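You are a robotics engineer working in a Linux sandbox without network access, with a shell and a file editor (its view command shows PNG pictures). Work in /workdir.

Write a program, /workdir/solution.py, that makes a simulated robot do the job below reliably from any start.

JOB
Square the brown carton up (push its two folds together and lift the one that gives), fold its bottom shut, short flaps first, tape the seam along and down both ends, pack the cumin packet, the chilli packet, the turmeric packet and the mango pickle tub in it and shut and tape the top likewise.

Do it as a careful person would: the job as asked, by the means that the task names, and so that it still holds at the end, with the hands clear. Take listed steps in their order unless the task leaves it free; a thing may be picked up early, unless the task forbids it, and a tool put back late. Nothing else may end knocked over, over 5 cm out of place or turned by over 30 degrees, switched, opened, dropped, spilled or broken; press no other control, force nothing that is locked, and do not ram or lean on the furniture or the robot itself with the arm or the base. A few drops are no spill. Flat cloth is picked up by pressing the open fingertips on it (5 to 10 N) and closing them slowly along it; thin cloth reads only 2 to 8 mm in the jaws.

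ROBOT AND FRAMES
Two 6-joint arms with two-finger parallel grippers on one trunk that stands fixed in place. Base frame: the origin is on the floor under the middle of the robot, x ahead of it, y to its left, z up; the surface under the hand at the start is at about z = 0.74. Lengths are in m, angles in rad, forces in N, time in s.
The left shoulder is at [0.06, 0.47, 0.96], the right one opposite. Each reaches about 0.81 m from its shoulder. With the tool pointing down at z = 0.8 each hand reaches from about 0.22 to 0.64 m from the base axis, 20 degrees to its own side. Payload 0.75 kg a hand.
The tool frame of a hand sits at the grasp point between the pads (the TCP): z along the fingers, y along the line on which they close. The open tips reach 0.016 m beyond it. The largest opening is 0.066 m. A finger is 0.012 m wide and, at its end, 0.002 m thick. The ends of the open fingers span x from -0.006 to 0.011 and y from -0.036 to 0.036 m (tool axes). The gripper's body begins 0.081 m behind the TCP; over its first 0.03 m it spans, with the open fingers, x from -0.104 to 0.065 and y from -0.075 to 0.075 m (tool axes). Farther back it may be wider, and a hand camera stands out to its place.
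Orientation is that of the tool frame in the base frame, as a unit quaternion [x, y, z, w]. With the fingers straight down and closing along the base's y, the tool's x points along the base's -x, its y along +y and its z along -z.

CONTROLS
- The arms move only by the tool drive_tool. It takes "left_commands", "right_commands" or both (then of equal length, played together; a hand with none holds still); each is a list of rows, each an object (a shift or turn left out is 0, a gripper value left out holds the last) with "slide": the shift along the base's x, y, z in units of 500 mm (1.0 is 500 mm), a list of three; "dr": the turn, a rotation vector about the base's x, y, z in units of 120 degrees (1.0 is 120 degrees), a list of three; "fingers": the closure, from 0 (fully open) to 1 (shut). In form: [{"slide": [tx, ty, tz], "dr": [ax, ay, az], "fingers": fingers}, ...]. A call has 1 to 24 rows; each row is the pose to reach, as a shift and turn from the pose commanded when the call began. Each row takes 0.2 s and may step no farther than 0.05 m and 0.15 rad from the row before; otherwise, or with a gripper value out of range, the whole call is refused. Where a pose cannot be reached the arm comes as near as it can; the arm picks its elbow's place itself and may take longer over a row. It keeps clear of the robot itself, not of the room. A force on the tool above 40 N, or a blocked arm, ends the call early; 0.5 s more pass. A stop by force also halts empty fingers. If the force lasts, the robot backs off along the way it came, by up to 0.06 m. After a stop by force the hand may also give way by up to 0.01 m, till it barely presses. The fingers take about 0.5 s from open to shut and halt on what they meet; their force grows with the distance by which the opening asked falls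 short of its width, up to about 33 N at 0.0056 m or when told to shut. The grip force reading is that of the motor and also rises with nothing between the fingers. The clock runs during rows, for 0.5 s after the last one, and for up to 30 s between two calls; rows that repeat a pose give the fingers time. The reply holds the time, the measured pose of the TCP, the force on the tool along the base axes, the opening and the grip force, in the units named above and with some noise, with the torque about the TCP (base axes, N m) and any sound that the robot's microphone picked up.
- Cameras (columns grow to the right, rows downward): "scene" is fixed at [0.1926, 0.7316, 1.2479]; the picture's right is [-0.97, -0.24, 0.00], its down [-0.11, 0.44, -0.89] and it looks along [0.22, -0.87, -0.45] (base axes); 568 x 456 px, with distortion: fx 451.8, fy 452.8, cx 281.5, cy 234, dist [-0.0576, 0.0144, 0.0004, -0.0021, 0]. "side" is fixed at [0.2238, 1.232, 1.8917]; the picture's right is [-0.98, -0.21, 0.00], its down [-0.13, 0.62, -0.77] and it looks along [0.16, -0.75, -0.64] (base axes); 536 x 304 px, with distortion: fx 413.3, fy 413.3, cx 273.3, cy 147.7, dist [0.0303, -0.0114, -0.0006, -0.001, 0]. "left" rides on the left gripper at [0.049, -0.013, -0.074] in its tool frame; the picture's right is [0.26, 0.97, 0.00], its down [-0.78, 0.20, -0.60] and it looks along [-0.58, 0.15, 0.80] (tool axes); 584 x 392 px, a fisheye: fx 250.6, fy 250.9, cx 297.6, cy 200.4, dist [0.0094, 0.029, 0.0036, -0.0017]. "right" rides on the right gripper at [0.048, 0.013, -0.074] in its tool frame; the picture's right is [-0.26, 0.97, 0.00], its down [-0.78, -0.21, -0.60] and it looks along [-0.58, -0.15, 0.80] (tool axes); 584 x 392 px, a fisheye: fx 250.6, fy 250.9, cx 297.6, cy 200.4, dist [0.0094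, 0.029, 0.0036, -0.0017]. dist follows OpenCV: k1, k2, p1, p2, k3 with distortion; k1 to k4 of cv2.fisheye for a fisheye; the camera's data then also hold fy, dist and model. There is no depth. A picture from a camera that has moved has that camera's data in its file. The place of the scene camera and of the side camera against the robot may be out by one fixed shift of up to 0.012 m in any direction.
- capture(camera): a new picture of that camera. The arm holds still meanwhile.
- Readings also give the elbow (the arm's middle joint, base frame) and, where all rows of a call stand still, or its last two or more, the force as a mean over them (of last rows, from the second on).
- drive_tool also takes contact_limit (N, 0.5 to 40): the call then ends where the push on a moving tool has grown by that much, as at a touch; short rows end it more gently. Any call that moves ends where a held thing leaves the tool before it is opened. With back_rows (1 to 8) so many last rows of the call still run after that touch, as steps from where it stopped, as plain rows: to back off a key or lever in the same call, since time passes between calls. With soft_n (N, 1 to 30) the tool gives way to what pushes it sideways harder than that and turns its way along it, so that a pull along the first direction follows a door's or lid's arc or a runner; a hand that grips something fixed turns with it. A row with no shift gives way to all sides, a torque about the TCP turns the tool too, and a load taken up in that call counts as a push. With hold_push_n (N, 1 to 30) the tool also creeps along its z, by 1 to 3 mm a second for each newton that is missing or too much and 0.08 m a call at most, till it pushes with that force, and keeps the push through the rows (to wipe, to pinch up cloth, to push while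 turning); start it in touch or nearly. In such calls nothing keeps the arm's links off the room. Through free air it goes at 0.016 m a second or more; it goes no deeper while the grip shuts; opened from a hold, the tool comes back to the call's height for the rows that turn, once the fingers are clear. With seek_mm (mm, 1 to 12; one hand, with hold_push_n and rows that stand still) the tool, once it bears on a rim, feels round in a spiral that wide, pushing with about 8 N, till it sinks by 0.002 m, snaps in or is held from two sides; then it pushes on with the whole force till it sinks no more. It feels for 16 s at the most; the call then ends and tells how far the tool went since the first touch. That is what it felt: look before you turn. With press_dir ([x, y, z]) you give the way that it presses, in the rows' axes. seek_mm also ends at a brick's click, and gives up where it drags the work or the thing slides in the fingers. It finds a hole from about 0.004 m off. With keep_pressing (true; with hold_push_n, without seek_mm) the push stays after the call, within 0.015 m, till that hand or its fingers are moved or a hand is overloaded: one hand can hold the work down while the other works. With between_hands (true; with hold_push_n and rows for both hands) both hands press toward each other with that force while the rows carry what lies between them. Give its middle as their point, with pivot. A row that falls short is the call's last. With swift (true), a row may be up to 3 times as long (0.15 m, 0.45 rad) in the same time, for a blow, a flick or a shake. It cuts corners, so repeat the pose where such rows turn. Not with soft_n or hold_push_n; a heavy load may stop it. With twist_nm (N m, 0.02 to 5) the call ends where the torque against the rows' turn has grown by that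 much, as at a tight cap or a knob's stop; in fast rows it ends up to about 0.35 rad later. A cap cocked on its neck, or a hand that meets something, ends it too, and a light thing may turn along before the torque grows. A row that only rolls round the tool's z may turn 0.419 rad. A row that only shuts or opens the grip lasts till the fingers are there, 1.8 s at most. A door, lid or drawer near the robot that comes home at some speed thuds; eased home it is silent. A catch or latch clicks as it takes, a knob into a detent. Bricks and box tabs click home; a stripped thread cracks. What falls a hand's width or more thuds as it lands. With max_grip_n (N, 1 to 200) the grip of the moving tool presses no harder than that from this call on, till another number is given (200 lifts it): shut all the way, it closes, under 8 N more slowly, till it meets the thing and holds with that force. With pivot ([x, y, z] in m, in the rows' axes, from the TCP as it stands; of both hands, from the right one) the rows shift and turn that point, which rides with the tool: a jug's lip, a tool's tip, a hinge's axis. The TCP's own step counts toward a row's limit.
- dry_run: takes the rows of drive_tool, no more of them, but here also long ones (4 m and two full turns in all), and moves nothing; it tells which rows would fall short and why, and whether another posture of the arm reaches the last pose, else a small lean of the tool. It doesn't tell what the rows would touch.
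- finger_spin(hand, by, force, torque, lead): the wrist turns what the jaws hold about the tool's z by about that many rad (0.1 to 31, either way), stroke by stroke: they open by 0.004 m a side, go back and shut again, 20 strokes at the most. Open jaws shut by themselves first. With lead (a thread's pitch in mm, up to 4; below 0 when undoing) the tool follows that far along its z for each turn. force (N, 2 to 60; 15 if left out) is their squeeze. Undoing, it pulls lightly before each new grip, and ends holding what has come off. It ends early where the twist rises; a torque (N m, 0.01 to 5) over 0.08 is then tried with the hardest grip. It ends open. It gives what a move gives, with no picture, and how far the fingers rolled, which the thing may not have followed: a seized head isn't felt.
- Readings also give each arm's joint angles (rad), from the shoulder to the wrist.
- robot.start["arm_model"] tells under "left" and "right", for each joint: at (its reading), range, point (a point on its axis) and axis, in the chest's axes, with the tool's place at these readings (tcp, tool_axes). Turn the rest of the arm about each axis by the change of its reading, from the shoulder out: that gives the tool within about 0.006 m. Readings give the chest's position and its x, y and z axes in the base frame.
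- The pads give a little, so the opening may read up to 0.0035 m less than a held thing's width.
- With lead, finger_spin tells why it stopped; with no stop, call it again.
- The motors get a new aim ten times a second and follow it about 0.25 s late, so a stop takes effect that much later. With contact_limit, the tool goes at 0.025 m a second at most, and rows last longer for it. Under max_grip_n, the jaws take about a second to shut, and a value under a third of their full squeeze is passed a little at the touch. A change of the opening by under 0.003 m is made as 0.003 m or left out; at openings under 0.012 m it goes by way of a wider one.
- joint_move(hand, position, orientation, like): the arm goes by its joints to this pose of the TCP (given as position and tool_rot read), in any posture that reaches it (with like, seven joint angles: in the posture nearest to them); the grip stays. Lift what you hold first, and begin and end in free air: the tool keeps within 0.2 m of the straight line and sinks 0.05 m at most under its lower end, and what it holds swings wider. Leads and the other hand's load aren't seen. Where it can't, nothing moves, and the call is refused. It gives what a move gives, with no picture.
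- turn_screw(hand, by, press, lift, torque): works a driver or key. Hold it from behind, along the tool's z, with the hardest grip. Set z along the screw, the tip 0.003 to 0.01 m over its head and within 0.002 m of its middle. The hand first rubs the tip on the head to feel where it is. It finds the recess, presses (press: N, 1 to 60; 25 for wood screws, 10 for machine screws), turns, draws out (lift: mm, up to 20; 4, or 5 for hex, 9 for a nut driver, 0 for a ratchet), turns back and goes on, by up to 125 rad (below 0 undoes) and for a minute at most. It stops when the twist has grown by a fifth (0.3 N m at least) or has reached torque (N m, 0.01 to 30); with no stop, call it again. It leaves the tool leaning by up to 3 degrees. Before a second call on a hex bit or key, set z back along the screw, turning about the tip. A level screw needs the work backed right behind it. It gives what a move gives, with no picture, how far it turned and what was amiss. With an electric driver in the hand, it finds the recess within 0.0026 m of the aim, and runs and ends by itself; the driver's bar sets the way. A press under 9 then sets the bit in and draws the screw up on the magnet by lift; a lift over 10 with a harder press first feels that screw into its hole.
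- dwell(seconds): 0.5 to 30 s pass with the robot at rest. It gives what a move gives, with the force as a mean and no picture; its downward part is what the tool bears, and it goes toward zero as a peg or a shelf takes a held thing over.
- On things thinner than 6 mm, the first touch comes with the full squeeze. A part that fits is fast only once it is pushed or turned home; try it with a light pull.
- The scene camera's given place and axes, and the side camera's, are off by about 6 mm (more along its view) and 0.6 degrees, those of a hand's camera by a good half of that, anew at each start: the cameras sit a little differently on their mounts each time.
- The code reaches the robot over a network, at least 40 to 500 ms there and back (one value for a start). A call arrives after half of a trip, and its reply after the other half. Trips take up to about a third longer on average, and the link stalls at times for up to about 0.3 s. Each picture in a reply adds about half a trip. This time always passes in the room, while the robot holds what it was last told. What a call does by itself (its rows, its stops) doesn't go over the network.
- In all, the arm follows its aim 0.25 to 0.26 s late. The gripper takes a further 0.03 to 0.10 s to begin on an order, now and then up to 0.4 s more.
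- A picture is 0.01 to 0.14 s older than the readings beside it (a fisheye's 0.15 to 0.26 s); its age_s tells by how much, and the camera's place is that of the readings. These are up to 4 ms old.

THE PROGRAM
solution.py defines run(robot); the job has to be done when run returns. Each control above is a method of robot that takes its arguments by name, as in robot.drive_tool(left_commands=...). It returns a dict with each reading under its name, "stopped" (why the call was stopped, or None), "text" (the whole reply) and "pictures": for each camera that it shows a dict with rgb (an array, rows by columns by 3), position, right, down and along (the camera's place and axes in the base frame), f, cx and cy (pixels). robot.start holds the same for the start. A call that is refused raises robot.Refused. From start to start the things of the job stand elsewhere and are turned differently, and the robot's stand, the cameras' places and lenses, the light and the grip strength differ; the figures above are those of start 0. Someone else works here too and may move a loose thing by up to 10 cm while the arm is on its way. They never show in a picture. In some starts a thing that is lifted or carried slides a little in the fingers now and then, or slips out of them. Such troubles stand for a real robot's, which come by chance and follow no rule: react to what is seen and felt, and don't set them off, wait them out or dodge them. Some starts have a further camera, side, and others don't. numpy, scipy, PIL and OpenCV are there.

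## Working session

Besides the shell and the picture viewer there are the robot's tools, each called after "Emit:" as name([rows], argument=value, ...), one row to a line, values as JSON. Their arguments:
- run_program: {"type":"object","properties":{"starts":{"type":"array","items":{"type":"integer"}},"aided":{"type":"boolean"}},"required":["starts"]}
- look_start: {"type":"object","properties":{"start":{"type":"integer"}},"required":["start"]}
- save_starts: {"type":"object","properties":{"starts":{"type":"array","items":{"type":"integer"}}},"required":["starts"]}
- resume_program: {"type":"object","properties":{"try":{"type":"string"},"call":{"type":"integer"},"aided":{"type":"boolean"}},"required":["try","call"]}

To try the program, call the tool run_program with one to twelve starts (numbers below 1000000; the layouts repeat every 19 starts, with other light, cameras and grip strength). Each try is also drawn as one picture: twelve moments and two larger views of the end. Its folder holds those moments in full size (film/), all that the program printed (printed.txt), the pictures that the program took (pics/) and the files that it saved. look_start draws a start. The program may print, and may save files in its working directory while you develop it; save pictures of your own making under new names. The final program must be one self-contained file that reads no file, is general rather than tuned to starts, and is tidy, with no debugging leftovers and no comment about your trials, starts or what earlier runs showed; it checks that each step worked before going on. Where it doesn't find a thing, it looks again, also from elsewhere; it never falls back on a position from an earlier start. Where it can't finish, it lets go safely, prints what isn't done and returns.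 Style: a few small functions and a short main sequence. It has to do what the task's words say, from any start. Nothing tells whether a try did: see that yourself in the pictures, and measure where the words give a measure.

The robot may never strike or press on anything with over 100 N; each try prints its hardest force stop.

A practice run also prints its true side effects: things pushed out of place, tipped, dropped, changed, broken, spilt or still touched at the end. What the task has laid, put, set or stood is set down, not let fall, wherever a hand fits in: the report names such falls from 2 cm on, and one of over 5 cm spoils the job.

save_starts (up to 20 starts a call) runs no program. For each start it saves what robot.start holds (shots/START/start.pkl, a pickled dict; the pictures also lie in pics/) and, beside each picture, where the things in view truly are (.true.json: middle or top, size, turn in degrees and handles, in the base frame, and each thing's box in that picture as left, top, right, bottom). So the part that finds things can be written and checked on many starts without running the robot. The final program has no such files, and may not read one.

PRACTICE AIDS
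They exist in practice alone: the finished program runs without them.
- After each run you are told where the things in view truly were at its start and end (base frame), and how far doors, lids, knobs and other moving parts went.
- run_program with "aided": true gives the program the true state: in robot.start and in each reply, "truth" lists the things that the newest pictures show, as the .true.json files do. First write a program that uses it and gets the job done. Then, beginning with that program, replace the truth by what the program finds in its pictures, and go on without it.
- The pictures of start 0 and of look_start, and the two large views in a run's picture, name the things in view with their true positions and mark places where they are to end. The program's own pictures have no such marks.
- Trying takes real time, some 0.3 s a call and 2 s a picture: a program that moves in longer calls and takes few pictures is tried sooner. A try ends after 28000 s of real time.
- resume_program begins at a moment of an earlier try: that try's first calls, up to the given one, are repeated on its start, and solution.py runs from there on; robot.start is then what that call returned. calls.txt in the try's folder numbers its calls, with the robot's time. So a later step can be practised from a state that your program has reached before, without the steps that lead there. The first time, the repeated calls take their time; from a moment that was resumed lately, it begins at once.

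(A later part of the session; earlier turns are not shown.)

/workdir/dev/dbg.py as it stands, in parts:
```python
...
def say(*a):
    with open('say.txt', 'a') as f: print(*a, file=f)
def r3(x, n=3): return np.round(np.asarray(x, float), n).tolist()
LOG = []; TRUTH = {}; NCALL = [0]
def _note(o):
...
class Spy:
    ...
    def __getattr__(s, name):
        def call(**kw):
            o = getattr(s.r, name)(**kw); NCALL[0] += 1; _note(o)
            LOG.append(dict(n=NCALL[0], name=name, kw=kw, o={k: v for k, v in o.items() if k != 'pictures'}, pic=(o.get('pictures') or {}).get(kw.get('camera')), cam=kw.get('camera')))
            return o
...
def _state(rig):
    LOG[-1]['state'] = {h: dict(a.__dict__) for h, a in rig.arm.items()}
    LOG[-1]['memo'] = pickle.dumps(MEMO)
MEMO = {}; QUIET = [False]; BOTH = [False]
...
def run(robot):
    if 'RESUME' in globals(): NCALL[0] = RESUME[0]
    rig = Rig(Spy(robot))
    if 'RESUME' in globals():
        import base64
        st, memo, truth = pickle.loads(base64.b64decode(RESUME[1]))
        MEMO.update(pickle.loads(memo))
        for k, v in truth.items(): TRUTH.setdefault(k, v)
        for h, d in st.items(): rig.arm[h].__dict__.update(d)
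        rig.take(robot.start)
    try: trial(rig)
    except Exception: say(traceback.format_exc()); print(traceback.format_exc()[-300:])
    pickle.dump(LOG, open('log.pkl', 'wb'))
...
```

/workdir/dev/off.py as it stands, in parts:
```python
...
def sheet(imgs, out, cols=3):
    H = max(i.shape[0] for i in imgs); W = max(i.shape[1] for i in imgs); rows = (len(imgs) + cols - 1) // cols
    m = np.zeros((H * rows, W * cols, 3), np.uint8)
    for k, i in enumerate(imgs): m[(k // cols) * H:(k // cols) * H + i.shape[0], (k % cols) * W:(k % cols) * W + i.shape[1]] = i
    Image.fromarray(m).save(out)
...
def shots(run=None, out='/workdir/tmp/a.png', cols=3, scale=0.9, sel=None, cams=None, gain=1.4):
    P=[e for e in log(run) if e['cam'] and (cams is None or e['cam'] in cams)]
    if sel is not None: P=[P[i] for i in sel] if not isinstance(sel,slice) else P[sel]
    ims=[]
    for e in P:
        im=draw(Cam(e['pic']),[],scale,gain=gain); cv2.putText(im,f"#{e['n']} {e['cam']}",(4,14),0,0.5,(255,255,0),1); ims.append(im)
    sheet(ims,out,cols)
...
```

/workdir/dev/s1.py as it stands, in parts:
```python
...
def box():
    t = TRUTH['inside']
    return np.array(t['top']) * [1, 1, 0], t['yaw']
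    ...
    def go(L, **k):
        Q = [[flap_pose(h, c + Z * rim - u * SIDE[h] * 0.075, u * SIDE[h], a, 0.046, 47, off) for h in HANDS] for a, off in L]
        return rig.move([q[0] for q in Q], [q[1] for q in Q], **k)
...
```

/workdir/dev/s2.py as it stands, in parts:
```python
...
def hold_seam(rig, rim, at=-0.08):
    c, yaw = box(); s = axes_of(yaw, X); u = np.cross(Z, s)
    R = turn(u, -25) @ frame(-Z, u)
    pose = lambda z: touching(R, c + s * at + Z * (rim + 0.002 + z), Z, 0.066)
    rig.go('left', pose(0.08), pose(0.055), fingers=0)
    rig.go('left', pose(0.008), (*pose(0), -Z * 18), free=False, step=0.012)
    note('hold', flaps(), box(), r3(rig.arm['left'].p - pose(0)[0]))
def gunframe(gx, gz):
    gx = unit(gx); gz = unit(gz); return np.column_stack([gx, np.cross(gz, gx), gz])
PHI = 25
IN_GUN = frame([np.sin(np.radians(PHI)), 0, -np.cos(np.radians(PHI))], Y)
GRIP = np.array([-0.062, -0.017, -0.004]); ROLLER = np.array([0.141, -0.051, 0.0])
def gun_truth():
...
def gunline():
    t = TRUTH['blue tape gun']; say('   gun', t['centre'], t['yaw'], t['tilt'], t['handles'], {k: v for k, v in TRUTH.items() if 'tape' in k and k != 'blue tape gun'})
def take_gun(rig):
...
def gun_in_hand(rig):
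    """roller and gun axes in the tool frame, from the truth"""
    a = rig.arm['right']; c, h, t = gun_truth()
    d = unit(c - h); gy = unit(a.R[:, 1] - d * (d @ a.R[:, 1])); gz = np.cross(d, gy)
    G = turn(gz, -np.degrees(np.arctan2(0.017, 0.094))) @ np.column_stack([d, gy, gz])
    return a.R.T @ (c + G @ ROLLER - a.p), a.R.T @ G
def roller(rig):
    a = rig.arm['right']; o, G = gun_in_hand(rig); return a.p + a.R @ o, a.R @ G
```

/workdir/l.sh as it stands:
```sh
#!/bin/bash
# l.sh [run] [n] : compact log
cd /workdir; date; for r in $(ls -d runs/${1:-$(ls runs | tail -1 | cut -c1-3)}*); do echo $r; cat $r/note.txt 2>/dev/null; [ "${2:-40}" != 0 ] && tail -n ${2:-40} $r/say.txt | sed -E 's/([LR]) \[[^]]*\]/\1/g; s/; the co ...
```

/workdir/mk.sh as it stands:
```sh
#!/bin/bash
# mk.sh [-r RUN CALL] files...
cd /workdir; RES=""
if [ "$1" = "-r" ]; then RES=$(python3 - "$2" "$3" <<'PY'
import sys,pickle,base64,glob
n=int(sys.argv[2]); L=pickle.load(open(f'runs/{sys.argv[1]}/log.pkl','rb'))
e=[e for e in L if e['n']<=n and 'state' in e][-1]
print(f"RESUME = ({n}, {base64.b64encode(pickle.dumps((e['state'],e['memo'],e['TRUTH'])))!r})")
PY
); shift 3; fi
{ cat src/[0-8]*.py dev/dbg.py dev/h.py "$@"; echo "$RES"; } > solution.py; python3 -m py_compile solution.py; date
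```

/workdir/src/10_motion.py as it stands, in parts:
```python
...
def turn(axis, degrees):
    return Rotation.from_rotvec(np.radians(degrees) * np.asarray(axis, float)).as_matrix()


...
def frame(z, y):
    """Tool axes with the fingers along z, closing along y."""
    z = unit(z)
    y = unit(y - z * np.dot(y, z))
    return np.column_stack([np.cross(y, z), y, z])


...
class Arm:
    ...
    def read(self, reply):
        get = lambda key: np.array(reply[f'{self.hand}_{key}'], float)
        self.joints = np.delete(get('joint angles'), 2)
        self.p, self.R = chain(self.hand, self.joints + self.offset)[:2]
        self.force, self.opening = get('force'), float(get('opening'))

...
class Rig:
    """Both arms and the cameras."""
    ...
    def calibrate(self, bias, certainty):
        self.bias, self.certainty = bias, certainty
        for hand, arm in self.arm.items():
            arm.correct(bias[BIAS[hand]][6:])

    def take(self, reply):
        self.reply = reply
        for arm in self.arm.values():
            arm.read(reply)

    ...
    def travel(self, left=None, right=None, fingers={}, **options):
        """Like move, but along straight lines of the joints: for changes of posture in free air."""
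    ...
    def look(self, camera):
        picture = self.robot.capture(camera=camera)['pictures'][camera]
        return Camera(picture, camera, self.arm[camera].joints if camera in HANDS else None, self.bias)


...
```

```bash
cd /workdir && rm -f tmp/a.png && python3 -c "
exec(open('dev/off.py').read()); shots('runs/030_start4',scale=1.3,cols=2)"; cat runs/030_start4/say.txt | cut -c1-230; ls runs/030_start4 runs/030_start4/film; python3 - <<'E'
import json
for t in json.load(open('/workdir/shots/4/pics/000_scene.true.json'))['things']: print({k:v for k,v in t.items() if k!='box'})
E
```

```text
#84 154s L [0.237,-0.048,0.999] e[-2,-3,-9] 1d F[-3,15,-4] o66 C [0.324, -0.124, 0.866] 0 90 bbf=50.9 fbf=52.1 lbf=88.7 lw=87.4 rbf=88.7 
#85 155s L [0.248,-0.034,0.99] e[1,-2,-11] 1d F[3,-16,2] o66 C [0.324, -0.124, 0.866] 0 90 bbf=50.9 fbf=52.1 lbf=88.7 lw=87.4 rbf=88.7 
#86 157s L [0.249,-0.036,0.924] e[1,-8,17] 3d F[-0,-12,34] o66 C [0.324, -0.13, 0.866] 0 90 bbf=90.3 btf=-3.5 fbf=84.1 ftf=5.7 lbf=90.0 lw=87.4 rbf=90.0 
#87 162s R [0.39,-0.276,0.815] e[-2,1,-1] 0d F[1,1,4] o66 C [0.324, -0.13, 0.866] 0 90 bbf=90.3 btf=-3.5 fbf=84.0 ftf=5.8 lbf=90.0 lw=87.4 rbf=90.0 
#88 164s R [0.39,-0.276,0.765] e[0,-0,1] 0d F[-2,-0,4] o66 C [0.324, -0.13, 0.866] 0 90 bbf=90.3 btf=-3.5 fbf=84.0 ftf=5.8 lbf=90.0 lw=87.4 rbf=90.0 
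#89 165s R [0.39,-0.276,0.765] e[2,-1,1] 0d F[1,3,4] o22 C [0.324, -0.13, 0.866] 0 90 bbf=90.3 btf=-3.5 fbf=84.0 ftf=5.8 lbf=90.0 lw=87.4 rbf=90.0 
#90 166s R [0.39,-0.276,0.795] e[-1,-4,-3] 1d F[1,1,-10] o22 C [0.324, -0.13, 0.866] 0 90 bbf=90.3 btf=-3.5 fbf=84.0 ftf=5.8 lbf=90.0 lw=87.4 rbf=90.0 
#91 168s R [0.39,-0.276,1.015] e[0,1,-2] 0d F[1,0,-10] o22 C [0.324, -0.13, 0.866] 0 90 bbf=90.3 btf=-3.5 fbf=84.0 ftf=5.8 lbf=90.0 lw=87.4 rbf=90.0 
   gun [0.461, -0.251, 0.98] -2.0 32 [[0.38, -0.266, 1.029]] {}
#92 173s R [0.513,-0.049,1.083] e[1,3,-3] 2d F[-19,-10,-10] o22 C [0.325, -0.13, 0.866] 0 90 bbf=90.3 btf=-3.5 fbf=83.9 ftf=5.7 lbf=90.0 lw=87.4 rbf=90.0 
   gun [0.532, -0.017, 1.003] 85.0 114 [[0.511, -0.054, 1.088]] {}
[-0.119, -0.027, 0.191] [[-0.51, 0.02, -0.86], [0.04, 1.0, 0.0], [0.86, -0.04, -0.51]]
Traceback (most recent call last):
  File "solution.py", line 356, in run
    try: trial(rig)
         ~~~~~^^^^^
  File "solution.py", line 605, in trial
    rig.go('right', (c + [0.14, 0, 0.865] - R @ o, R)); say(r3(roller(rig)[0]), r3(roller(rig)[1], 2))
    ~~~~~~^^^^^^^^^^^^^^^^^^^^^^^^^^^^^^^^^^^^^^^^^^^^
  File "solution.py", line 243, in go
    return self.move(**{hand: way or [(None, None)]}, fingers={} if fingers is None else {hand: fingers}, **options)
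           ~~~~~~~~~^^^^^^^^^^^^^^^^^^^^^^^^^^^^^^^^^^^^^^^^^^^^^^^^^^^^^^^^^^^^^^^^^^^^^^^^^^^^^^^^^^^^^^^^^^^^^^^^
  File "solution.py", line 227, in move
    return self.follow(paths, fingers, **options)
           ~~~~~~~~~~~^^^^^^^^^^^^^^^^^^^^^^^^^^^
  File "solution.py", line 330, in _logged
    out = _follow(s, paths, fingers, free, **options)
  File "solution.py", line 203, in follow
    poses = {hand: [self.arm[hand].command(*pose) for pose in path] for hand, path in paths.items()}
                    ~~~~~~~~~~~~~~~~~~~~~~^^^^^^^
  File "solution.py", line 149, in command
    raise Failed(f'the {self.hand} hand cannot reach {np.round(p, 3)}')
<run_path>.Failed: the right hand cannot reach [ 0.504 -0.049  1.098]

runs/030_start4:
calls.txt
film
film.png
log.pkl
printed.txt
say.txt
solution.py

runs/030_start4/film:
00_131s.png
01_138s.png
02_138s.png
03_147s.png
04_147s.png
05_155s.png
06_155s.png
07_164s.png
08_164s.png
09_173s.png
10_173s.png
11_173s.png
{'name': 'brown carton', 'centre': [0.324, 0.039, 0.742], 'size': [0.21, 0.101, 0.004], 'yaw': -80.0, 'tilt': 0, 'foot_top_z': [0.74, 0.743]}
{'name': 'cumin packet', 'centre': [0.566, 0.149, 0.758], 'size': [0.048, 0.085, 0.036], 'yaw': -139.0, 'tilt': 0, 'foot_top_z': [0.74, 0.776]}
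{'name': 'brown carton inside', 'top': [0.28, 0.032, 0.818], 'size': [0.198, 0.138], 'yaw': -80.0}
{'name': 'chilli packet', 'centre': [0.566, 0.027, 0.758], 'size': [0.048, 0.085, 0.036], 'yaw': -84.0, 'tilt': 0, 'foot_top_z': [0.74, 0.776]}
{'name': 'turmeric packet', 'centre': [0.535, -0.048, 0.758], 'size': [0.048, 0.085, 0.036], 'yaw': -87.0, 'tilt': 0, 'foot_top_z': [0.74, 0.776]}
{'name': 'mango pickle tub', 'centre': [0.61, -0.126, 0.774], 'size': [0.052, 0.052, 0.068], 'yaw': 177.0, 'tilt': 0, 'foot_top_z': [0.74, 0.808]}
{'name': 'brown carton back wall', 'centre': [0.349, -0.108, 0.751], 'moves': 'turns', 'axis': [-0.99, -0.17, 0.0], 'pivot': [0.367, -0.212, 0.749], 'now': 178.0, 'shut_open': [90.0, 0.0]}
{'name': 'brown carton back bottom flap', 'centre': [0.261, -0.123, 0.751], 'handles': [[0.238, -0.162, 0.751]], 'moves': 'turns', 'axis': [0.17, -0.99, 0.0], 'pivot': [0.299, -0.117, 0.751], 'now': 0.0, 'shut_open': [90.0, 0.0]}
{'name': 'brown carton back top flap', 'centre': [0.437, -0.093, 0.751], 'handles': [[0.466, -0.088, 0.751]], 'moves': 'turns', 'axis': [-0.17, 0.99, 0.0], 'pivot': [0.399, -0.1, 0.751], 'now': 0.0, 'shut_open': [90.0, 0.0]}
{'name': 'brown carton front bottom flap', 'centre': [0.236, 0.024, 0.742], 'handles': [[0.201, 0.053, 0.742]], 'moves': 'turns', 'axis': [-0.17, 0.99, 0.0], 'pivot': [0.274, 0.031, 0.742], 'now': 0.0, 'shut_open': [90.0, 0.0]}
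{'name': 'brown carton left wall', 'centre': [0.319, 0.069, 0.748], 'moves': 'turns', 'axis': [-0.99, -0.17, 0.0], 'pivot': [0.331, -0.005, 0.749], 'now': 2.0, 'shut_open': [90.0, 0.0]}
{'name': 'brown carton left bottom flap', 'centre': [0.235, 0.055, 0.748], 'handles': [[0.21, 0.026, 0.749]], 'moves': 'turns', 'axis': [0.17, -0.98, 0.03], 'pivot': [0.272, 0.061, 0.748], 'now': 0.0, 'shut_open': [90.0, 0.0]}
{'name': 'brown carton front top flap', 'centre': [0.411, 0.054, 0.742], 'handles': [[0.441, 0.059, 0.742]], 'moves': 'turns', 'axis': [0.17, -0.99, 0.0], 'pivot': [0.374, 0.048, 0.742], 'now': 0.0, 'shut_open': [90.0, 0.0]}
{'name': 'blue tape gun', 'centre': [0.453, -0.262, 0.769], 'size': [0.307, 0.125, 0.058], 'yaw': -3.0, 'tilt': 0, 'foot_top_z': [0.74, 0.798], 'handles': [[0.359, -0.274, 0.769]]}
{'name': 'brown carton left top flap', 'centre': [0.402, 0.083, 0.748], 'handles': [[0.432, 0.088, 0.748]], 'moves': 'turns', 'axis': [-0.17, 0.98, -0.03], 'pivot': [0.365, 0.077, 0.748], 'now': 0.0, 'shut_open': [90.0, 0.0]}Traceback (most recent call last):
  File "<string>", line 2, in <module>
    exec(open('dev/off.py').read()); shots('runs/030_start4',scale=1.3,cols=2)
                                     ~~~~~^^^^^^^^^^^^^^^^^^^^^^^^^^^^^^^^^^^^
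  File "<string>", line 58, in shots
  File "<string>", line 17, in sheet
ValueError: max() iterable argument is empty
```

View /workdir/tmp/a.png

```text
The path /workdir/tmp/a.png does not exist. Please provide a valid path.
```

View /workdir/runs/030_start4/film/11_173s.png

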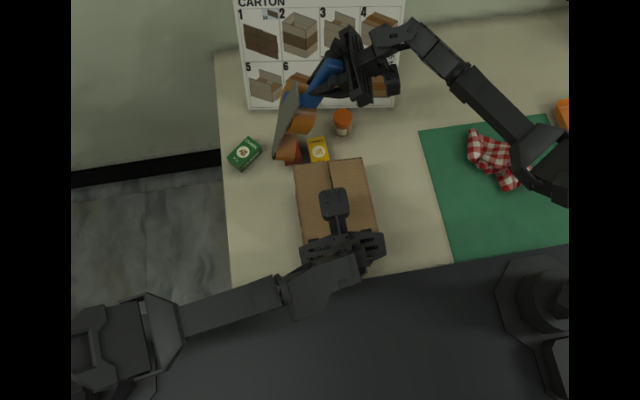

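```bash
cd /workdir && ls -la tmp | head -80; for r in runs/0{08,09,10,11,12,13}*; do echo $r $(ls $r/pics 2>/dev/null | wc -l) $(grep -c gun $r/say.txt 2>/dev/null); done
```

```text
total 8552
drwxr-xr-x  2 agent agent    4096 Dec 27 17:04 .
drwxr-xr-x 10 agent agent    4096 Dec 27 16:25 ..
-rw-r--r--  1 agent agent  858411 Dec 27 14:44 b.png
-rw-r--r--  1 agent agent   32306 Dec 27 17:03 bias.pkl
-rw-r--r--  1 agent agent 2192296 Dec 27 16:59 c1.png
-rw-r--r--  1 agent agent 2115176 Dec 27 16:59 c4.png
-rw-r--r--  1 agent agent 1937633 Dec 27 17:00 c7.png
-rw-r--r--  1 agent agent   73984 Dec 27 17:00 cal.pkl
-rw-r--r--  1 agent agent     682 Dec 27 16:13 k.py
-rw-r--r--  1 agent agent 1514902 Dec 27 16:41 log.pkl
-rw-r--r--  1 agent agent    1091 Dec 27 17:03 x.py
runs/008_start1 24 4
runs/009_start1 24 11
runs/010_start1 16 9
runs/011_start1 10 7
runs/012_start1 12 8
runs/013_start1 20 0
```

```bash
cd /workdir && ls runs/008_start1/pics runs/009_start1/pics | head -60; python3 - <<'E'
exec(open('/workdir/dev/off.py').read())
ims=[np.array(Image.open(f).convert('RGB')) for f in sorted(glob.glob('/workdir/runs/008_start1/pics/*.png'))]
sheet([np.clip(i*1.4,0,255).astype(np.uint8) for i in ims[-6:]],'/workdir/tmp/a.png',3)
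E
```

```text
runs/008_start1/pics:
000_left.json
000_left.png
000_right.json
000_right.png
000_scene.json
000_scene.png
000_side.json
000_side.png
004_right.json
004_right.png
006_right.json
006_right.png
010_right.json
010_right.png
014_right.json
014_right.png
015_scene.json
015_scene.png
017_left.json
017_left.png
019_left.json
019_left.png
022_left.json
022_left.png

runs/009_start1/pics:
016_left.json
016_left.png
021_left.json
021_left.png
023_left.json
023_left.png
026_left.json
026_left.png
028_left.json
028_left.png
031_left.json
031_left.png
033_left.json
033_left.png
036_left.json
036_left.png
038_left.json
038_left.png
041_left.json
041_left.png
043_left.json
043_left.png
044_scene.json
044_scene.png
```

View /workdir/tmp/a.png

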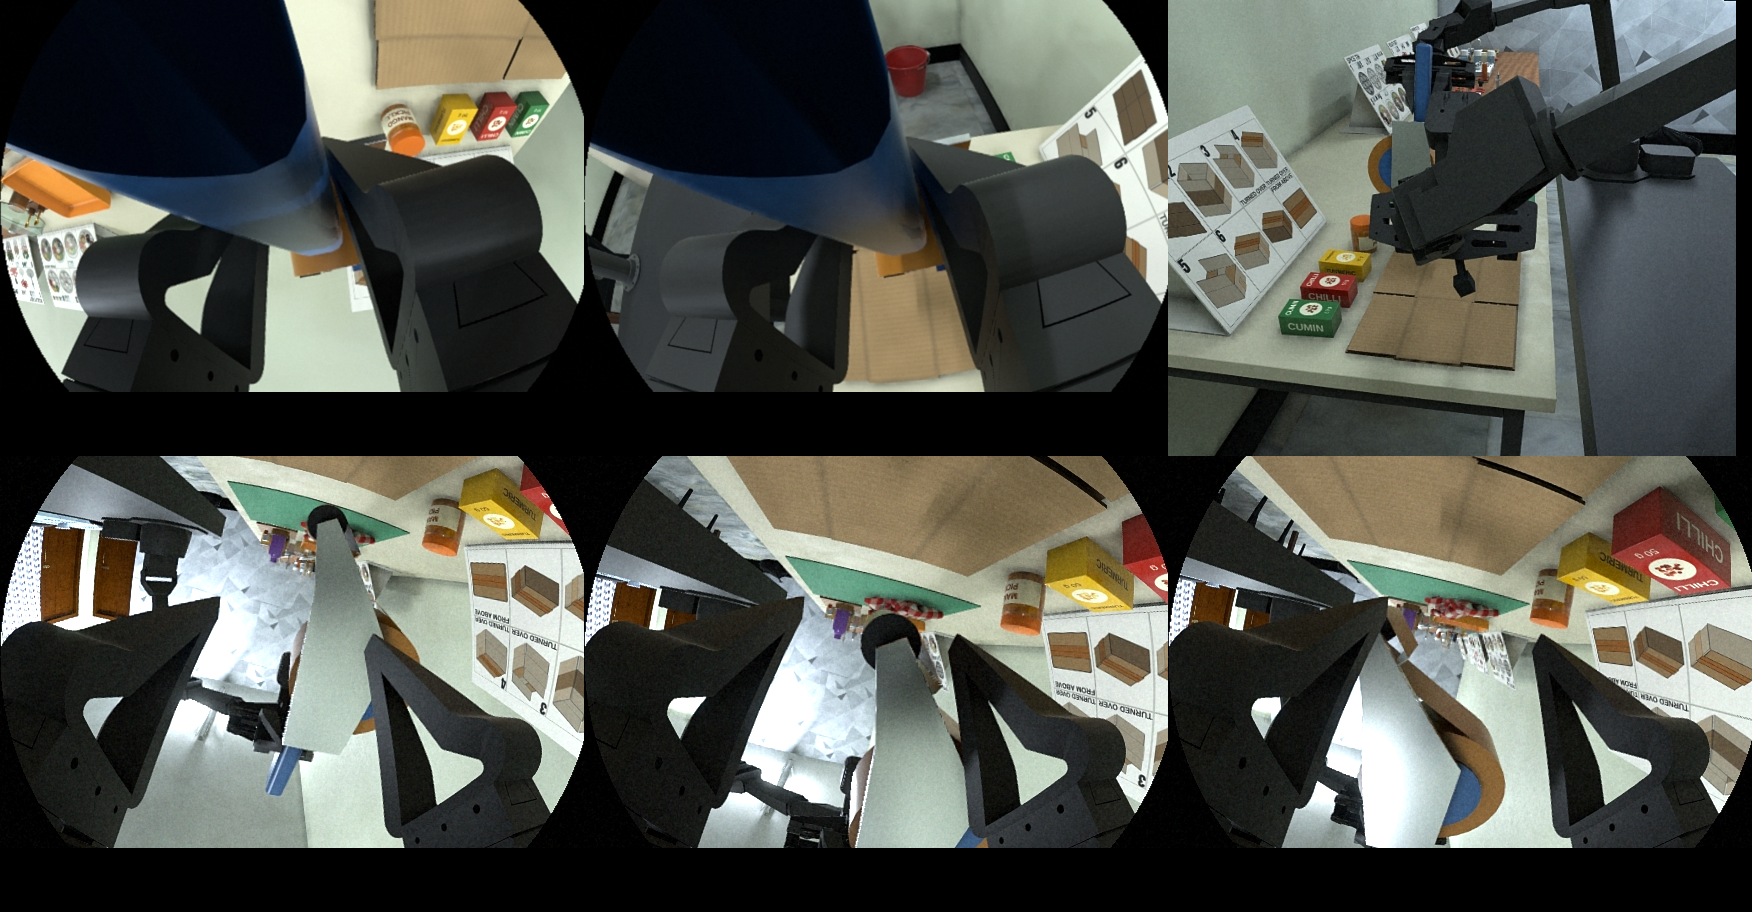

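```bash
cd /workdir && python3 - <<'E'
s=open('dev/s2.py').read()
s=s.replace('PHI = 25','PHI = 32').replace('GRIP = np.array([-0.062,','GRIP = np.array([-0.045,')
open('dev/s2.py','w').write(s)
s=open('dev/dbg.py').read()
s=s.replace("""    LOG[-1]['state'] = {h: dict(a.__dict__) for h, a in rig.arm.items()}
""","""    LOG[-1]['state'] = {h: dict(a.__dict__) for h, a in rig.arm.items()}; MEMO['bias'] = rig.bias, rig.certainty
""")
s=s.replace("""        rig.take(robot.start)
""","""        rig.bias, rig.certainty = MEMO.get('bias', (rig.bias, rig.certainty))
        if 'left_position' in robot.start: rig.take(robot.start)
""")
s=s.replace("pic=(o.get('pictures') or {}).get(kw.get('camera')), cam=kw.get('camera')))","pic=(o.get('pictures') or {}).get(kw.get('camera')), cam=kw.get('camera'), bias=RIG[0].bias if RIG else None))")
s=s.replace("LOG = [];","RIG = []; LOG = [];").replace("    rig = Rig(Spy(robot))\n","    rig = Rig(Spy(robot)); RIG.append(rig)\n")
open('dev/dbg.py','w').write(s)
E
cat > dev/e16.py <<'E'
B4 = np.array([0.0035, 0.0006, 0.001, 0.0045, -0.0079, -0.0003, -0.0046, -0.0048, 0.0044, 0.0475, -0.0306, 0.0172, 0.0014, 0.0018, -0.0016, -0.0016, -0.008, 0.0004, 0.0205, -0.002, 0.0142, -0.0186, -0.0606, 0.0473] + [0] * 12)
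def trial(rig):
    rig.calibrate(B4, rig.certainty); l = rig.arm['left']
    rig.go('right', ([0.36, -0.25, 1.0], frame(-Z, Y)), fingers=0)
    hold_seam(rig, 0.916)
    take_gun(rig); gunline()
    c, yaw = box()
    IN = frame([np.sin(np.radians(35)), 0, -np.cos(np.radians(35))], Y); V = gunframe(-Z, -Y)
    rig.travel(None, [(c + [0.155, 0, 0.88] + V @ (GRIP - ROLLER), V @ IN)]); gunline()
    for _ in range(2):
        o, G = gun_in_hand(rig); say(r3(o), r3(G, 2)); R = V @ G.T
        rig.go('right', (c + [0.135, 0, 0.865] - R @ o, R)); say(r3(roller(rig)[0]), r3(roller(rig)[1], 2))
    rig.look('scene'); rig.look('left')
E
./mk.sh -r 029_start4 81 dev/h2.py dev/s1.py dev/s2.py dev/e16.py
```

```text
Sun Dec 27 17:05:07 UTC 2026
```

Emit:
resume_program(try="029_start4", call=81, aided=true)

```text
start 4: the program ran to its end; ended at 173 s after 13 calls; force stops 0; side effects: parcel back bottom is still touched; parcel front bottom is still touched; parcel gun is still touched; picture: runs/032_start4/film.png
truly, at the start (base frame, m): brown carton middle [0.324, 0.039, 0.742], turned -80.0 degrees; cumin packet middle [0.566, 0.149, 0.758], turned -139.0 degrees; brown carton inside top [0.28, 0.032, 0.818], turned -80.0 degrees; chilli packet middle [0.566, 0.027, 0.758], turned -84.0 degrees; turmeric packet middle [0.535, -0.048, 0.758], turned -87.0 degrees; mango pickle tub middle [0.61, -0.126, 0.774], turned 177.0 degrees; brown carton back wall middle [0.349, -0.108, 0.751], turned to 178.0 degrees (shut 90.0, open 0.0); brown carton back bottom flap middle [0.261, -0.123, 0.751], turned to 0.0 degrees (shut 90.0, open 0.0); brown carton back top flap middle [0.437, -0.093, 0.751], turned to 0.0 degrees (shut 90.0, open 0.0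); brown carton front bottom flap middle [0.236, 0.024, 0.742], turned to 0.0 degrees (shut 90.0, open 0.0); brown carton left wall middle [0.319, 0.069, 0.748], turned to 2.0 degrees (shut 90.0, open 0.0); brown carton left bottom flap middle [0.235, 0.055, 0.748], turned to 0.0 degrees (shut 90.0, open 0.0); brown carton front top flap middle [0.411, 0.054, 0.742], turned to 0.0 degrees (shut 90.0, open 0.0); blue tape gun middle [0.453, -0.262, 0.769], turned -3.0 degrees; brown carton left top flap middle [0.402, 0.083, 0.748], turned to 0.0 degrees (shut 90.0, open 0.0)
truly, at the end (base frame, m): brown carton middle [0.322, -0.121, 0.866], turned 0.0 degrees; cumin packet middle [0.566, 0.149, 0.758], turned -139.0 degrees; brown carton inside top [0.323, -0.044, 0.911], turned 0.0 degrees; chilli packet middle [0.566, 0.027, 0.758], turned -84.0 degrees; turmeric packet middle [0.535, -0.048, 0.758], turned -87.0 degrees; mango pickle tub middle [0.61, -0.126, 0.774], turned 177.0 degrees; brown carton left bottom flap middle [0.257, -0.045, 0.913], turned to 90.0 degrees (shut 90.0, open 0.0); brown carton left wall middle [0.219, -0.043, 0.866], turned to 87.4 degrees (shut 90.0, open 0.0); blue tape gun middle [0.51, -0.043, 1.005], turned -27.0 degrees; brown carton front bottom flap middle [0.323, -0.083, 0.917], turned to 90.3 degrees (shut 90.0, open 0.0); brown carton back bottom flap middle [0.33, -0.006, 0.917], turned to 90.3 degrees (shut 90.0, open 0.0); brown carton back wall middle [0.33, 0.033, 0.866], turned to 92.6 degrees (shut 90.0, open 0.0); brown carton left top flap middle [0.219, -0.043, 0.781], turned to 0.0 degrees (shut 90.0, open 0.0); brown carton right bottom flap middle [0.395, -0.043, 0.913], turned to 90.0 degrees (shut 90.0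, open 0.0); brown carton right wall middle [0.433, -0.045, 0.866], turned to 87.4 degrees (shut 90.0, open 0.0); brown carton back top flap middle [0.33, 0.032, 0.778], turned to 0.4 degrees (shut 90.0, open 0.0)
truly, parts that move: brown carton back wall turns from 90 (shut) to 0 (open) degrees: 178 at the start, 92.5 to 178 on the way, 92.6 at the end; brown carton back bottom flap turns from 90 (shut) to 0 (open) degrees: 0 at the start, -1.2 to 90.3 on the way, 90.3 at the end; brown carton back top flap turns from 90 (shut) to 0 (open) degrees: 0 at the start, 0 to 3.8 on the way, 0.4 at the end; brown carton front bottom flap turns from 90 (shut) to 0 (open) degrees: 0 at the start, 0 to 90.3 on the way, 90.3 at the end; brown carton left wall turns from 90 (shut) to 0 (open) degrees: 2 at the start, 2 to 87.5 on the way, 87.4 at the end; brown carton left bottom flap turns from 90 (shut) to 0 (open) degrees: 0 at the start, 0 to 90 on the way, 90 at the end; brown carton front top flap turns from 90 (shut) to 0 (open) degrees: 0 at the start, 0 to 4.2 on the way, 2.8 at the end; brown carton left top flap turns from 90 (shut) to 0 (open) degrees: 0 at the start, 0 to 0 on the way, 0 at the end
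```

```bash
cd /workdir && ./l.sh; rm -f tmp/a.png; python3 -c "exec(open('dev/off.py').read()); shots(scale=1.2,cols=2)"
```

```text
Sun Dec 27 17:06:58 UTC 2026
runs/032_start4
hold {'front bottom': 90, 'back bottom': 90, 'left bottom': 90, 'right bottom': 90, 'front top': 3} (array([ 0.323, -0.044,  0.   ]), 0.0) [0.001, -0.003, -0.001]
#82 151s R e[-1,1,2] 0d F[-8,-5,-4] o66 C [0.322, -0.119, 0.866] 0 90 bbf=49.6 fbf=52.1 ftf=1.9 lbf=88.7 lw=87.5 rbf=88.7 
#83 155s L e[0,-2,12] 1d F[1,-4,4] o66 C [0.322, -0.119, 0.866] 0 90 bbf=49.6 fbf=52.1 ftf=1.9 lbf=88.7 lw=87.5 rbf=88.7 
#84 157s L e[1,-3,-1] 1d F[1,-3,28] o65 C [0.322, -0.121, 0.866] 0 90 bbf=90.3 fbf=90.3 ftf=2.7 lbf=90.0 lw=87.4 rbf=90.0 
#85 160s R e[-1,1,-2] 1d F[1,1,4] o66 C [0.322, -0.121, 0.866] 0 90 bbf=90.3 fbf=90.3 ftf=2.8 lbf=90.0 lw=87.4 rbf=90.0 
#86 161s R e[1,-0,0] 0d F[-4,-3,4] o66 C [0.322, -0.121, 0.866] 0 90 bbf=90.3 fbf=90.3 ftf=2.8 lbf=90.0 lw=87.4 rbf=90.0 
#87 162s R e[2,1,1] 0d F[-2,-1,5] o22 C [0.322, -0.121, 0.866] 0 90 bbf=90.3 fbf=90.3 ftf=2.8 lbf=90.0 lw=87.4 rbf=90.0 
#88 164s R e[-4,-4,-4] 1d F[5,4,-12] o22 C [0.322, -0.121, 0.866] 0 90 bbf=90.3 fbf=90.3 ftf=2.8 lbf=90.0 lw=87.4 rbf=90.0 
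#89 166s R e[2,2,0] 0d F[1,0,-10] o22 C [0.322, -0.121, 0.866] 0 90 bbf=90.3 fbf=90.3 ftf=2.8 lbf=90.0 lw=87.4 rbf=90.0 
   gun [0.453, -0.263, 1.015] -3.0 7 [[0.359, -0.275, 1.026]] {}
#90 171s R e[2,0,-2] 0d F[-20,-10,-9] o22 C [0.322, -0.121, 0.866] 0 90 bbf=90.3 fbf=90.3 ftf=2.8 lbf=90.0 lw=87.4 rbf=90.0 
   gun [0.528, -0.043, 1.017] 75.0 95 [[0.509, -0.051, 1.11]] {}
[-0.149, -0.035, 0.116] [[-0.77, 0.01, -0.64], [0.02, 1.0, -0.0], [0.64, -0.01, -0.77]]
#91 172s R e[-1,2,-6] 1d F[20,13,-1] o22 C [0.322, -0.121, 0.866] 0 90 bbf=90.3 fbf=90.3 ftf=2.8 lbf=90.0 lw=87.4 rbf=90.0 
[0.456, -0.044, 0.86] [[-0.01, 1.0, 0.0], [-0.01, 0.0, -1.0], [-1.0, -0.01, 0.01]]
[-0.149, -0.035, 0.114] [[-0.77, 0.01, -0.64], [0.02, 1.0, -0.0], [0.64, -0.01, -0.77]]
#92 173s R e[-1,2,-1] 0d F[20,13,-1] o22 C [0.322, -0.121, 0.866] 0 90 bbf=90.3 fbf=90.3 ftf=2.8 lbf=90.0 lw=87.4 rbf=90.0 
[0.458, -0.045, 0.864] [[0.0, 1.0, 0.0], [-0.01, 0.0, -1.0], [-1.0, 0.0, 0.01]]
```

```bash
cd /workdir && cat > dev/e17.py <<'E'
def gun_at(rig, p, lean=0, push=0 * Z):
    o, G = MEMO['in']; R = turn(Y, -lean) @ gunframe(-Z, -Y) @ G.T
    return np.asarray(p) - R @ o, R, push
def rl(rig):
    p, G = roller(rig); say('    roller', r3(p), 'lean', round(np.degrees(np.arctan2(G[0, 0], -G[2, 0]))), [k for k in TRUTH if 'tape' in k and 'gun' not in k])
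def trial(rig):
    MEMO['in'] = gun_in_hand(rig); c, yaw = box(); y = c[1]
    far, top = 0.435 + 0.0115, 0.919 + 0.0115
    go = lambda *L, **k: (rig.go('right', *[gun_at(rig, *l) for l in L], free=False, **k), rl(rig))
    go(([far, y, 0.864], 0, -X * 6), step=0.004)
    go(([far, y, 0.90], 0, -X * 6), step=0.008); rig.look('scene')
    go(([far, y, 0.92], 0, -X * 6), ([far - 0.003, y, top - 0.003], 0, -(X + Z) * 5), ([far - 0.012, y, top], 0, -Z * 8), step=0.006)
    go(([far - 0.06, y, top], 0, -Z * 8), step=0.01); rig.look('scene'); rig.look('left'); rig.look('right')
E
./mk.sh -r 032_start4 92 dev/h2.py dev/s1.py dev/s2.py dev/e17.py
```

```text
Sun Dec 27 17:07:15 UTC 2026
```

Emit:
resume_program(try="032_start4", call=92, aided=true)

```text
start 4: the program ran to its end; ended at 181 s after 8 calls; force stops 0; side effects: parcel back bottom is still touched; parcel front bottom is still touched; parcel gun is still touched; picture: runs/033_start4/film.png
truly, at the start (base frame, m): brown carton middle [0.324, 0.039, 0.742], turned -80.0 degrees; cumin packet middle [0.566, 0.149, 0.758], turned -139.0 degrees; brown carton inside top [0.28, 0.032, 0.818], turned -80.0 degrees; chilli packet middle [0.566, 0.027, 0.758], turned -84.0 degrees; turmeric packet middle [0.535, -0.048, 0.758], turned -87.0 degrees; mango pickle tub middle [0.61, -0.126, 0.774], turned 177.0 degrees; brown carton back wall middle [0.349, -0.108, 0.751], turned to 178.0 degrees (shut 90.0, open 0.0); brown carton back bottom flap middle [0.261, -0.123, 0.751], turned to 0.0 degrees (shut 90.0, open 0.0); brown carton back top flap middle [0.437, -0.093, 0.751], turned to 0.0 degrees (shut 90.0, open 0.0); brown carton front bottom flap middle [0.236, 0.024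, 0.742], turned to 0.0 degrees (shut 90.0, open 0.0); brown carton left wall middle [0.319, 0.069, 0.748], turned to 2.0 degrees (shut 90.0, open 0.0); brown carton left bottom flap middle [0.235, 0.055, 0.748], turned to 0.0 degrees (shut 90.0, open 0.0); brown carton front top flap middle [0.411, 0.054, 0.742], turned to 0.0 degrees (shut 90.0, open 0.0); blue tape gun middle [0.453, -0.262, 0.769], turned -3.0 degrees; brown carton left top flap middle [0.402, 0.083, 0.748], turned to 0.0 degrees (shut 90.0, open 0.0)
truly, at the end (base frame, m): brown carton middle [0.32, -0.122, 0.868], turned 0.0 degrees; cumin packet middle [0.566, 0.149, 0.758], turned -139.0 degrees; brown carton inside top [0.32, -0.045, 0.912], turned 0.0 degrees; chilli packet middle [0.566, 0.027, 0.758], turned -84.0 degrees; turmeric packet middle [0.535, -0.048, 0.758], turned -87.0 degrees; mango pickle tub middle [0.61, -0.126, 0.774], turned 177.0 degrees; brown carton left bottom flap middle [0.255, -0.046, 0.913], turned to 90.0 degrees (shut 90.0, open 0.0); brown carton left wall middle [0.218, -0.044, 0.866], turned to 87.4 degrees (shut 90.0, open 0.0); blue tape gun middle [0.47, -0.06, 1.063], turned 3.0 degrees; brown carton front bottom flap middle [0.32, -0.083, 0.918], turned to 90.3 degrees (shut 90.0, open 0.0); brown carton back bottom flap middle [0.327, -0.006, 0.918], turned to 90.3 degrees (shut 90.0, open 0.0); brown carton back wall middle [0.328, 0.032, 0.868], turned to 92.6 degrees (shut 90.0, open 0.0); brown carton left top flap middle [0.219, -0.044, 0.781], turned to 0.0 degrees (shut 90.0, open 0.0); brown carton right bottom flap middle [0.392, -0.044, 0.916], turned to 90.0 degrees (shut 90.0, open 0.0); brown carton back top flap middle [0.33, 0.032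, 0.779], turned to -0.1 degrees (shut 90.0, open 0.0); brown carton right wall middle [0.431, -0.046, 0.869], turned to 87.4 degrees (shut 90.0, open 0.0)
truly, parts that move: brown carton back wall turns from 90 (shut) to 0 (open) degrees: 178 at the start, 92.5 to 178 on the way, 92.6 at the end; brown carton back bottom flap turns from 90 (shut) to 0 (open) degrees: 0 at the start, 0 to 90.3 on the way, 90.3 at the end; brown carton back top flap turns from 90 (shut) to 0 (open) degrees: 0 at the start, -0.1 to 1.5 on the way, -0.1 at the end; brown carton front bottom flap turns from 90 (shut) to 0 (open) degrees: 0 at the start, 0 to 90.3 on the way, 90.3 at the end; brown carton left wall turns from 90 (shut) to 0 (open) degrees: 2 at the start, 2 to 87.5 on the way, 87.4 at the end; brown carton left bottom flap turns from 90 (shut) to 0 (open) degrees: 0 at the start, 0 to 90 on the way, 90 at the end; brown carton front top flap turns from 90 (shut) to 0 (open) degrees: 0 at the start, 0 to 3.3 on the way, 3.3 at the end; brown carton left top flap turns from 90 (shut) to 0 (open) degrees: 0 at the start, 0 to 0 on the way, 0 at the end
```

```bash
cd /workdir && ./l.sh; rm -f tmp/a.png; python3 -c "exec(open('dev/off.py').read()); shots(scale=1.2,cols=2)"
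```

```text
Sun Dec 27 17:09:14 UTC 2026
runs/033_start4
#93 174s R e[-4,2,3] 1d F[22,10,-1] o22 C [0.322, -0.121, 0.866] 0 90 bbf=90.3 fbf=90.3 ftf=2.8 lbf=90.0 lw=87.4 rbf=90.0 
    roller [0.446, -0.04, 0.866] lean 1 []
#94 176s R e[-5,3,6] 2d F[-11,-9,-11] o22 C [0.322, -0.121, 0.866] 0 90 bbf=90.3 fbf=90.3 ftf=2.8 lbf=90.0 lw=87.4 rbf=90.0 
    roller [0.448, -0.039, 0.903] lean 2 []
#96 179s R e[9,-5,-9] 1d F[20,11,5] o22 C [0.322, -0.121, 0.866] 0 90 bbf=90.3 fbf=90.3 ftf=2.8 lbf=90.0 lw=87.4 rbf=90.0 heard: rip
    roller [0.446, -0.049, 0.92] lean 1 []
#97 180s R e[26,-18,-9] 3d F[22,9,2] o24 C [0.321, -0.121, 0.867] 0 90 bbf=90.3 fbf=90.3 ftf=3.2 lbf=90.0 lw=87.4 rbf=90.0 heard: rip
    roller [0.446, -0.055, 0.916] lean 10 []
```

View /workdir/tmp/a.png

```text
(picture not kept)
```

```bash
cd /workdir && cat > dev/s3.py <<'E'
def gun_at(rig, p, lean=0, push=0 * Z):
    o, G = MEMO['in']; R = turn(Y, -lean) @ gunframe(-Z, -Y) @ G.T
    return np.asarray(p) - R @ o, R, push
def rl(rig):
    p, G = roller(rig); say('    roller', r3(p), 'lean', round(np.degrees(np.arctan2(G[0, 0], -G[2, 0]))), [k for k in TRUTH if 'tape' in k and 'gun' not in k], r3(roller(rig)[0] - rig.arm['right'].p - rig.arm['right'].R @ MEMO['in'][0]))
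E
cat > dev/e17.py <<'E'
def trial(rig):
    MEMO['in'] = gun_in_hand(rig); c, yaw = box(); y = c[1]
    far, top = 0.435 + 0.0115, 0.919 + 0.0115
    go = lambda *L, **k: (rig.go('right', *[gun_at(rig, *l) for l in L], free=False, **k), rl(rig))
    go(([far, y, 0.864], 0, -X * 6), step=0.004)
    go(([far, y, 0.92], 0, -X * 4), step=0.01)
    go(([far - 0.003, y, top + 0.004], 0, -X * 2), step=0.006)
    go(([far - 0.025, y, top + 0.004], 0, -X * 2), step=0.006)
    go(([far - 0.04, y, top], 0, -Z * 8), step=0.006)
    go(([far - 0.09, y, top], 0, -Z * 8), step=0.01); rig.look('scene'); rig.look('right')
E
./mk.sh -r 032_start4 92 dev/h2.py dev/s1.py dev/s2.py dev/s3.py dev/e17.py
```

```text
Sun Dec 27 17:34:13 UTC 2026
```

Emit:
resume_program(try="032_start4", call=92, aided=true)

```text
start 4: the program ran to its end; ended at 183 s after 8 calls; force stops 0; side effects: parcel back bottom is still touched; parcel front bottom is still touched; parcel gun is still touched; picture: runs/034_start4/film.png
truly, at the start (base frame, m): brown carton middle [0.324, 0.039, 0.742], turned -80.0 degrees; cumin packet middle [0.566, 0.149, 0.758], turned -139.0 degrees; brown carton inside top [0.28, 0.032, 0.818], turned -80.0 degrees; chilli packet middle [0.566, 0.027, 0.758], turned -84.0 degrees; turmeric packet middle [0.535, -0.048, 0.758], turned -87.0 degrees; mango pickle tub middle [0.61, -0.126, 0.774], turned 177.0 degrees; brown carton back wall middle [0.349, -0.108, 0.751], turned to 178.0 degrees (shut 90.0, open 0.0); brown carton back bottom flap middle [0.261, -0.123, 0.751], turned to 0.0 degrees (shut 90.0, open 0.0); brown carton back top flap middle [0.437, -0.093, 0.751], turned to 0.0 degrees (shut 90.0, open 0.0); brown carton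 front bottom flap middle [0.236, 0.024, 0.742], turned to 0.0 degrees (shut 90.0, open 0.0); brown carton left wall middle [0.319, 0.069, 0.748], turned to 2.0 degrees (shut 90.0, open 0.0); brown carton left bottom flap middle [0.235, 0.055, 0.748], turned to 0.0 degrees (shut 90.0, open 0.0); brown carton front top flap middle [0.411, 0.054, 0.742], turned to 0.0 degrees (shut 90.0, open 0.0); blue tape gun middle [0.453, -0.262, 0.769], turned -3.0 degrees; brown carton left top flap middle [0.402, 0.083, 0.748], turned to 0.0 degrees (shut 90.0, open 0.0)
truly, at the end (base frame, m): brown carton middle [0.322, -0.121, 0.866], turned 0.0 degrees; cumin packet middle [0.566, 0.149, 0.758], turned -139.0 degrees; brown carton inside top [0.323, -0.044, 0.911], turned 0.0 degrees; chilli packet middle [0.566, 0.027, 0.758], turned -84.0 degrees; turmeric packet middle [0.535, -0.048, 0.758], turned -87.0 degrees; mango pickle tub middle [0.61, -0.126, 0.774], turned 177.0 degrees; brown carton left bottom flap middle [0.257, -0.045, 0.913], turned to 90.0 degrees (shut 90.0, open 0.0); brown carton left wall middle [0.219, -0.043, 0.866], turned to 87.4 degrees (shut 90.0, open 0.0); blue tape gun middle [0.413, -0.045, 1.072], turned 45.0 degrees; brown carton front bottom flap middle [0.323, -0.083, 0.917], turned to 90.3 degrees (shut 90.0, open 0.0); brown carton back bottom flap middle [0.33, -0.006, 0.917], turned to 90.3 degrees (shut 90.0, open 0.0); brown carton back wall middle [0.33, 0.033, 0.866], turned to 92.6 degrees (shut 90.0, open 0.0); brown carton left top flap middle [0.219, -0.043, 0.781], turned to 0.0 degrees (shut 90.0, open 0.0); brown carton right bottom flap middle [0.395, -0.043, 0.913], turned to 90.0 degrees (shut 90.0, open 0.0); brown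 carton back top flap middle [0.33, 0.032, 0.778], turned to 0.4 degrees (shut 90.0, open 0.0); brown carton right wall middle [0.433, -0.045, 0.866], turned to 87.4 degrees (shut 90.0, open 0.0)
truly, parts that move: brown carton back wall turns from 90 (shut) to 0 (open) degrees: 178 at the start, 92.6 to 178 on the way, 92.6 at the end; brown carton back bottom flap turns from 90 (shut) to 0 (open) degrees: 0 at the start, 0 to 90.3 on the way, 90.3 at the end; brown carton back top flap turns from 90 (shut) to 0 (open) degrees: 0 at the start, 0 to 0.4 on the way, 0.4 at the end; brown carton front bottom flap turns from 90 (shut) to 0 (open) degrees: 0 at the start, 0 to 90.3 on the way, 90.3 at the end; brown carton left wall turns from 90 (shut) to 0 (open) degrees: 2 at the start, 2 to 87.4 on the way, 87.4 at the end; brown carton left bottom flap turns from 90 (shut) to 0 (open) degrees: 0 at the start, 0 to 90 on the way, 90 at the end; brown carton front top flap turns from 90 (shut) to 0 (open) degrees: 0 at the start, 0 to 0 on the way, 0 at the end; brown carton left top flap turns from 90 (shut) to 0 (open) degrees: 0 at the start, 0 to 0 on the way, 0 at the end
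```

```bash
cd /workdir && ./l.sh; rm -f tmp/a.png; python3 -c "exec(open('dev/off.py').read()); shots(scale=1.2,cols=2)"
```

```text
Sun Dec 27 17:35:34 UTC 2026
runs/034_start4
#93 174s R e[-5,2,3] 2d F[22,10,-1] o22 C [0.322, -0.121, 0.866] 0 90 bbf=90.3 fbf=90.3 lbf=90.0 lw=87.4 rbf=90.0 
    roller [0.448, -0.04, 0.865] lean 2 [] [0.003, 0.002, -0.001]
#94 176s R e[-9,5,9] 1d F[-17,-11,-12] o22 C [0.322, -0.121, 0.866] 0 90 bbf=90.3 fbf=90.3 lbf=90.0 lw=87.4 rbf=90.0 
    roller [0.44, -0.035, 0.926] lean 1 [] [0.001, 0.003, -0.002]
#95 177s R e[-7,5,8] 1d F[-18,-12,-13] o22 C [0.322, -0.121, 0.866] 0 90 bbf=90.3 fbf=90.3 lbf=90.0 lw=87.4 rbf=90.0 
    roller [0.439, -0.036, 0.94] lean 1 [] [0.002, 0.002, -0.002]
#96 179s R e[-4,2,2] 1d F[19,12,4] o22 C [0.322, -0.121, 0.866] 0 90 bbf=90.3 fbf=90.3 lbf=90.0 lw=87.4 rbf=90.0 
    roller [0.421, -0.037, 0.935] lean 1 [] [0.003, 0.005, -0.002]
#97 180s R e[4,-4,1] 1d F[14,9,7] o22 C [0.322, -0.121, 0.866] 0 90 bbf=90.3 fbf=90.3 lbf=90.0 lw=87.4 rbf=90.0 heard: rip
    roller [0.411, -0.041, 0.931] lean 1 [] [0.001, 0.005, -0.001]
#98 182s R e[5,-5,1] 0d F[12,9,5] o22 C [0.322, -0.121, 0.866] 0 90 bbf=90.3 fbf=90.3 lbf=90.0 lw=87.4 rbf=90.0 heard: rip
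    roller [0.363, -0.043, 0.93] lean 1 [] [0.002, 0.005, -0.001]
```

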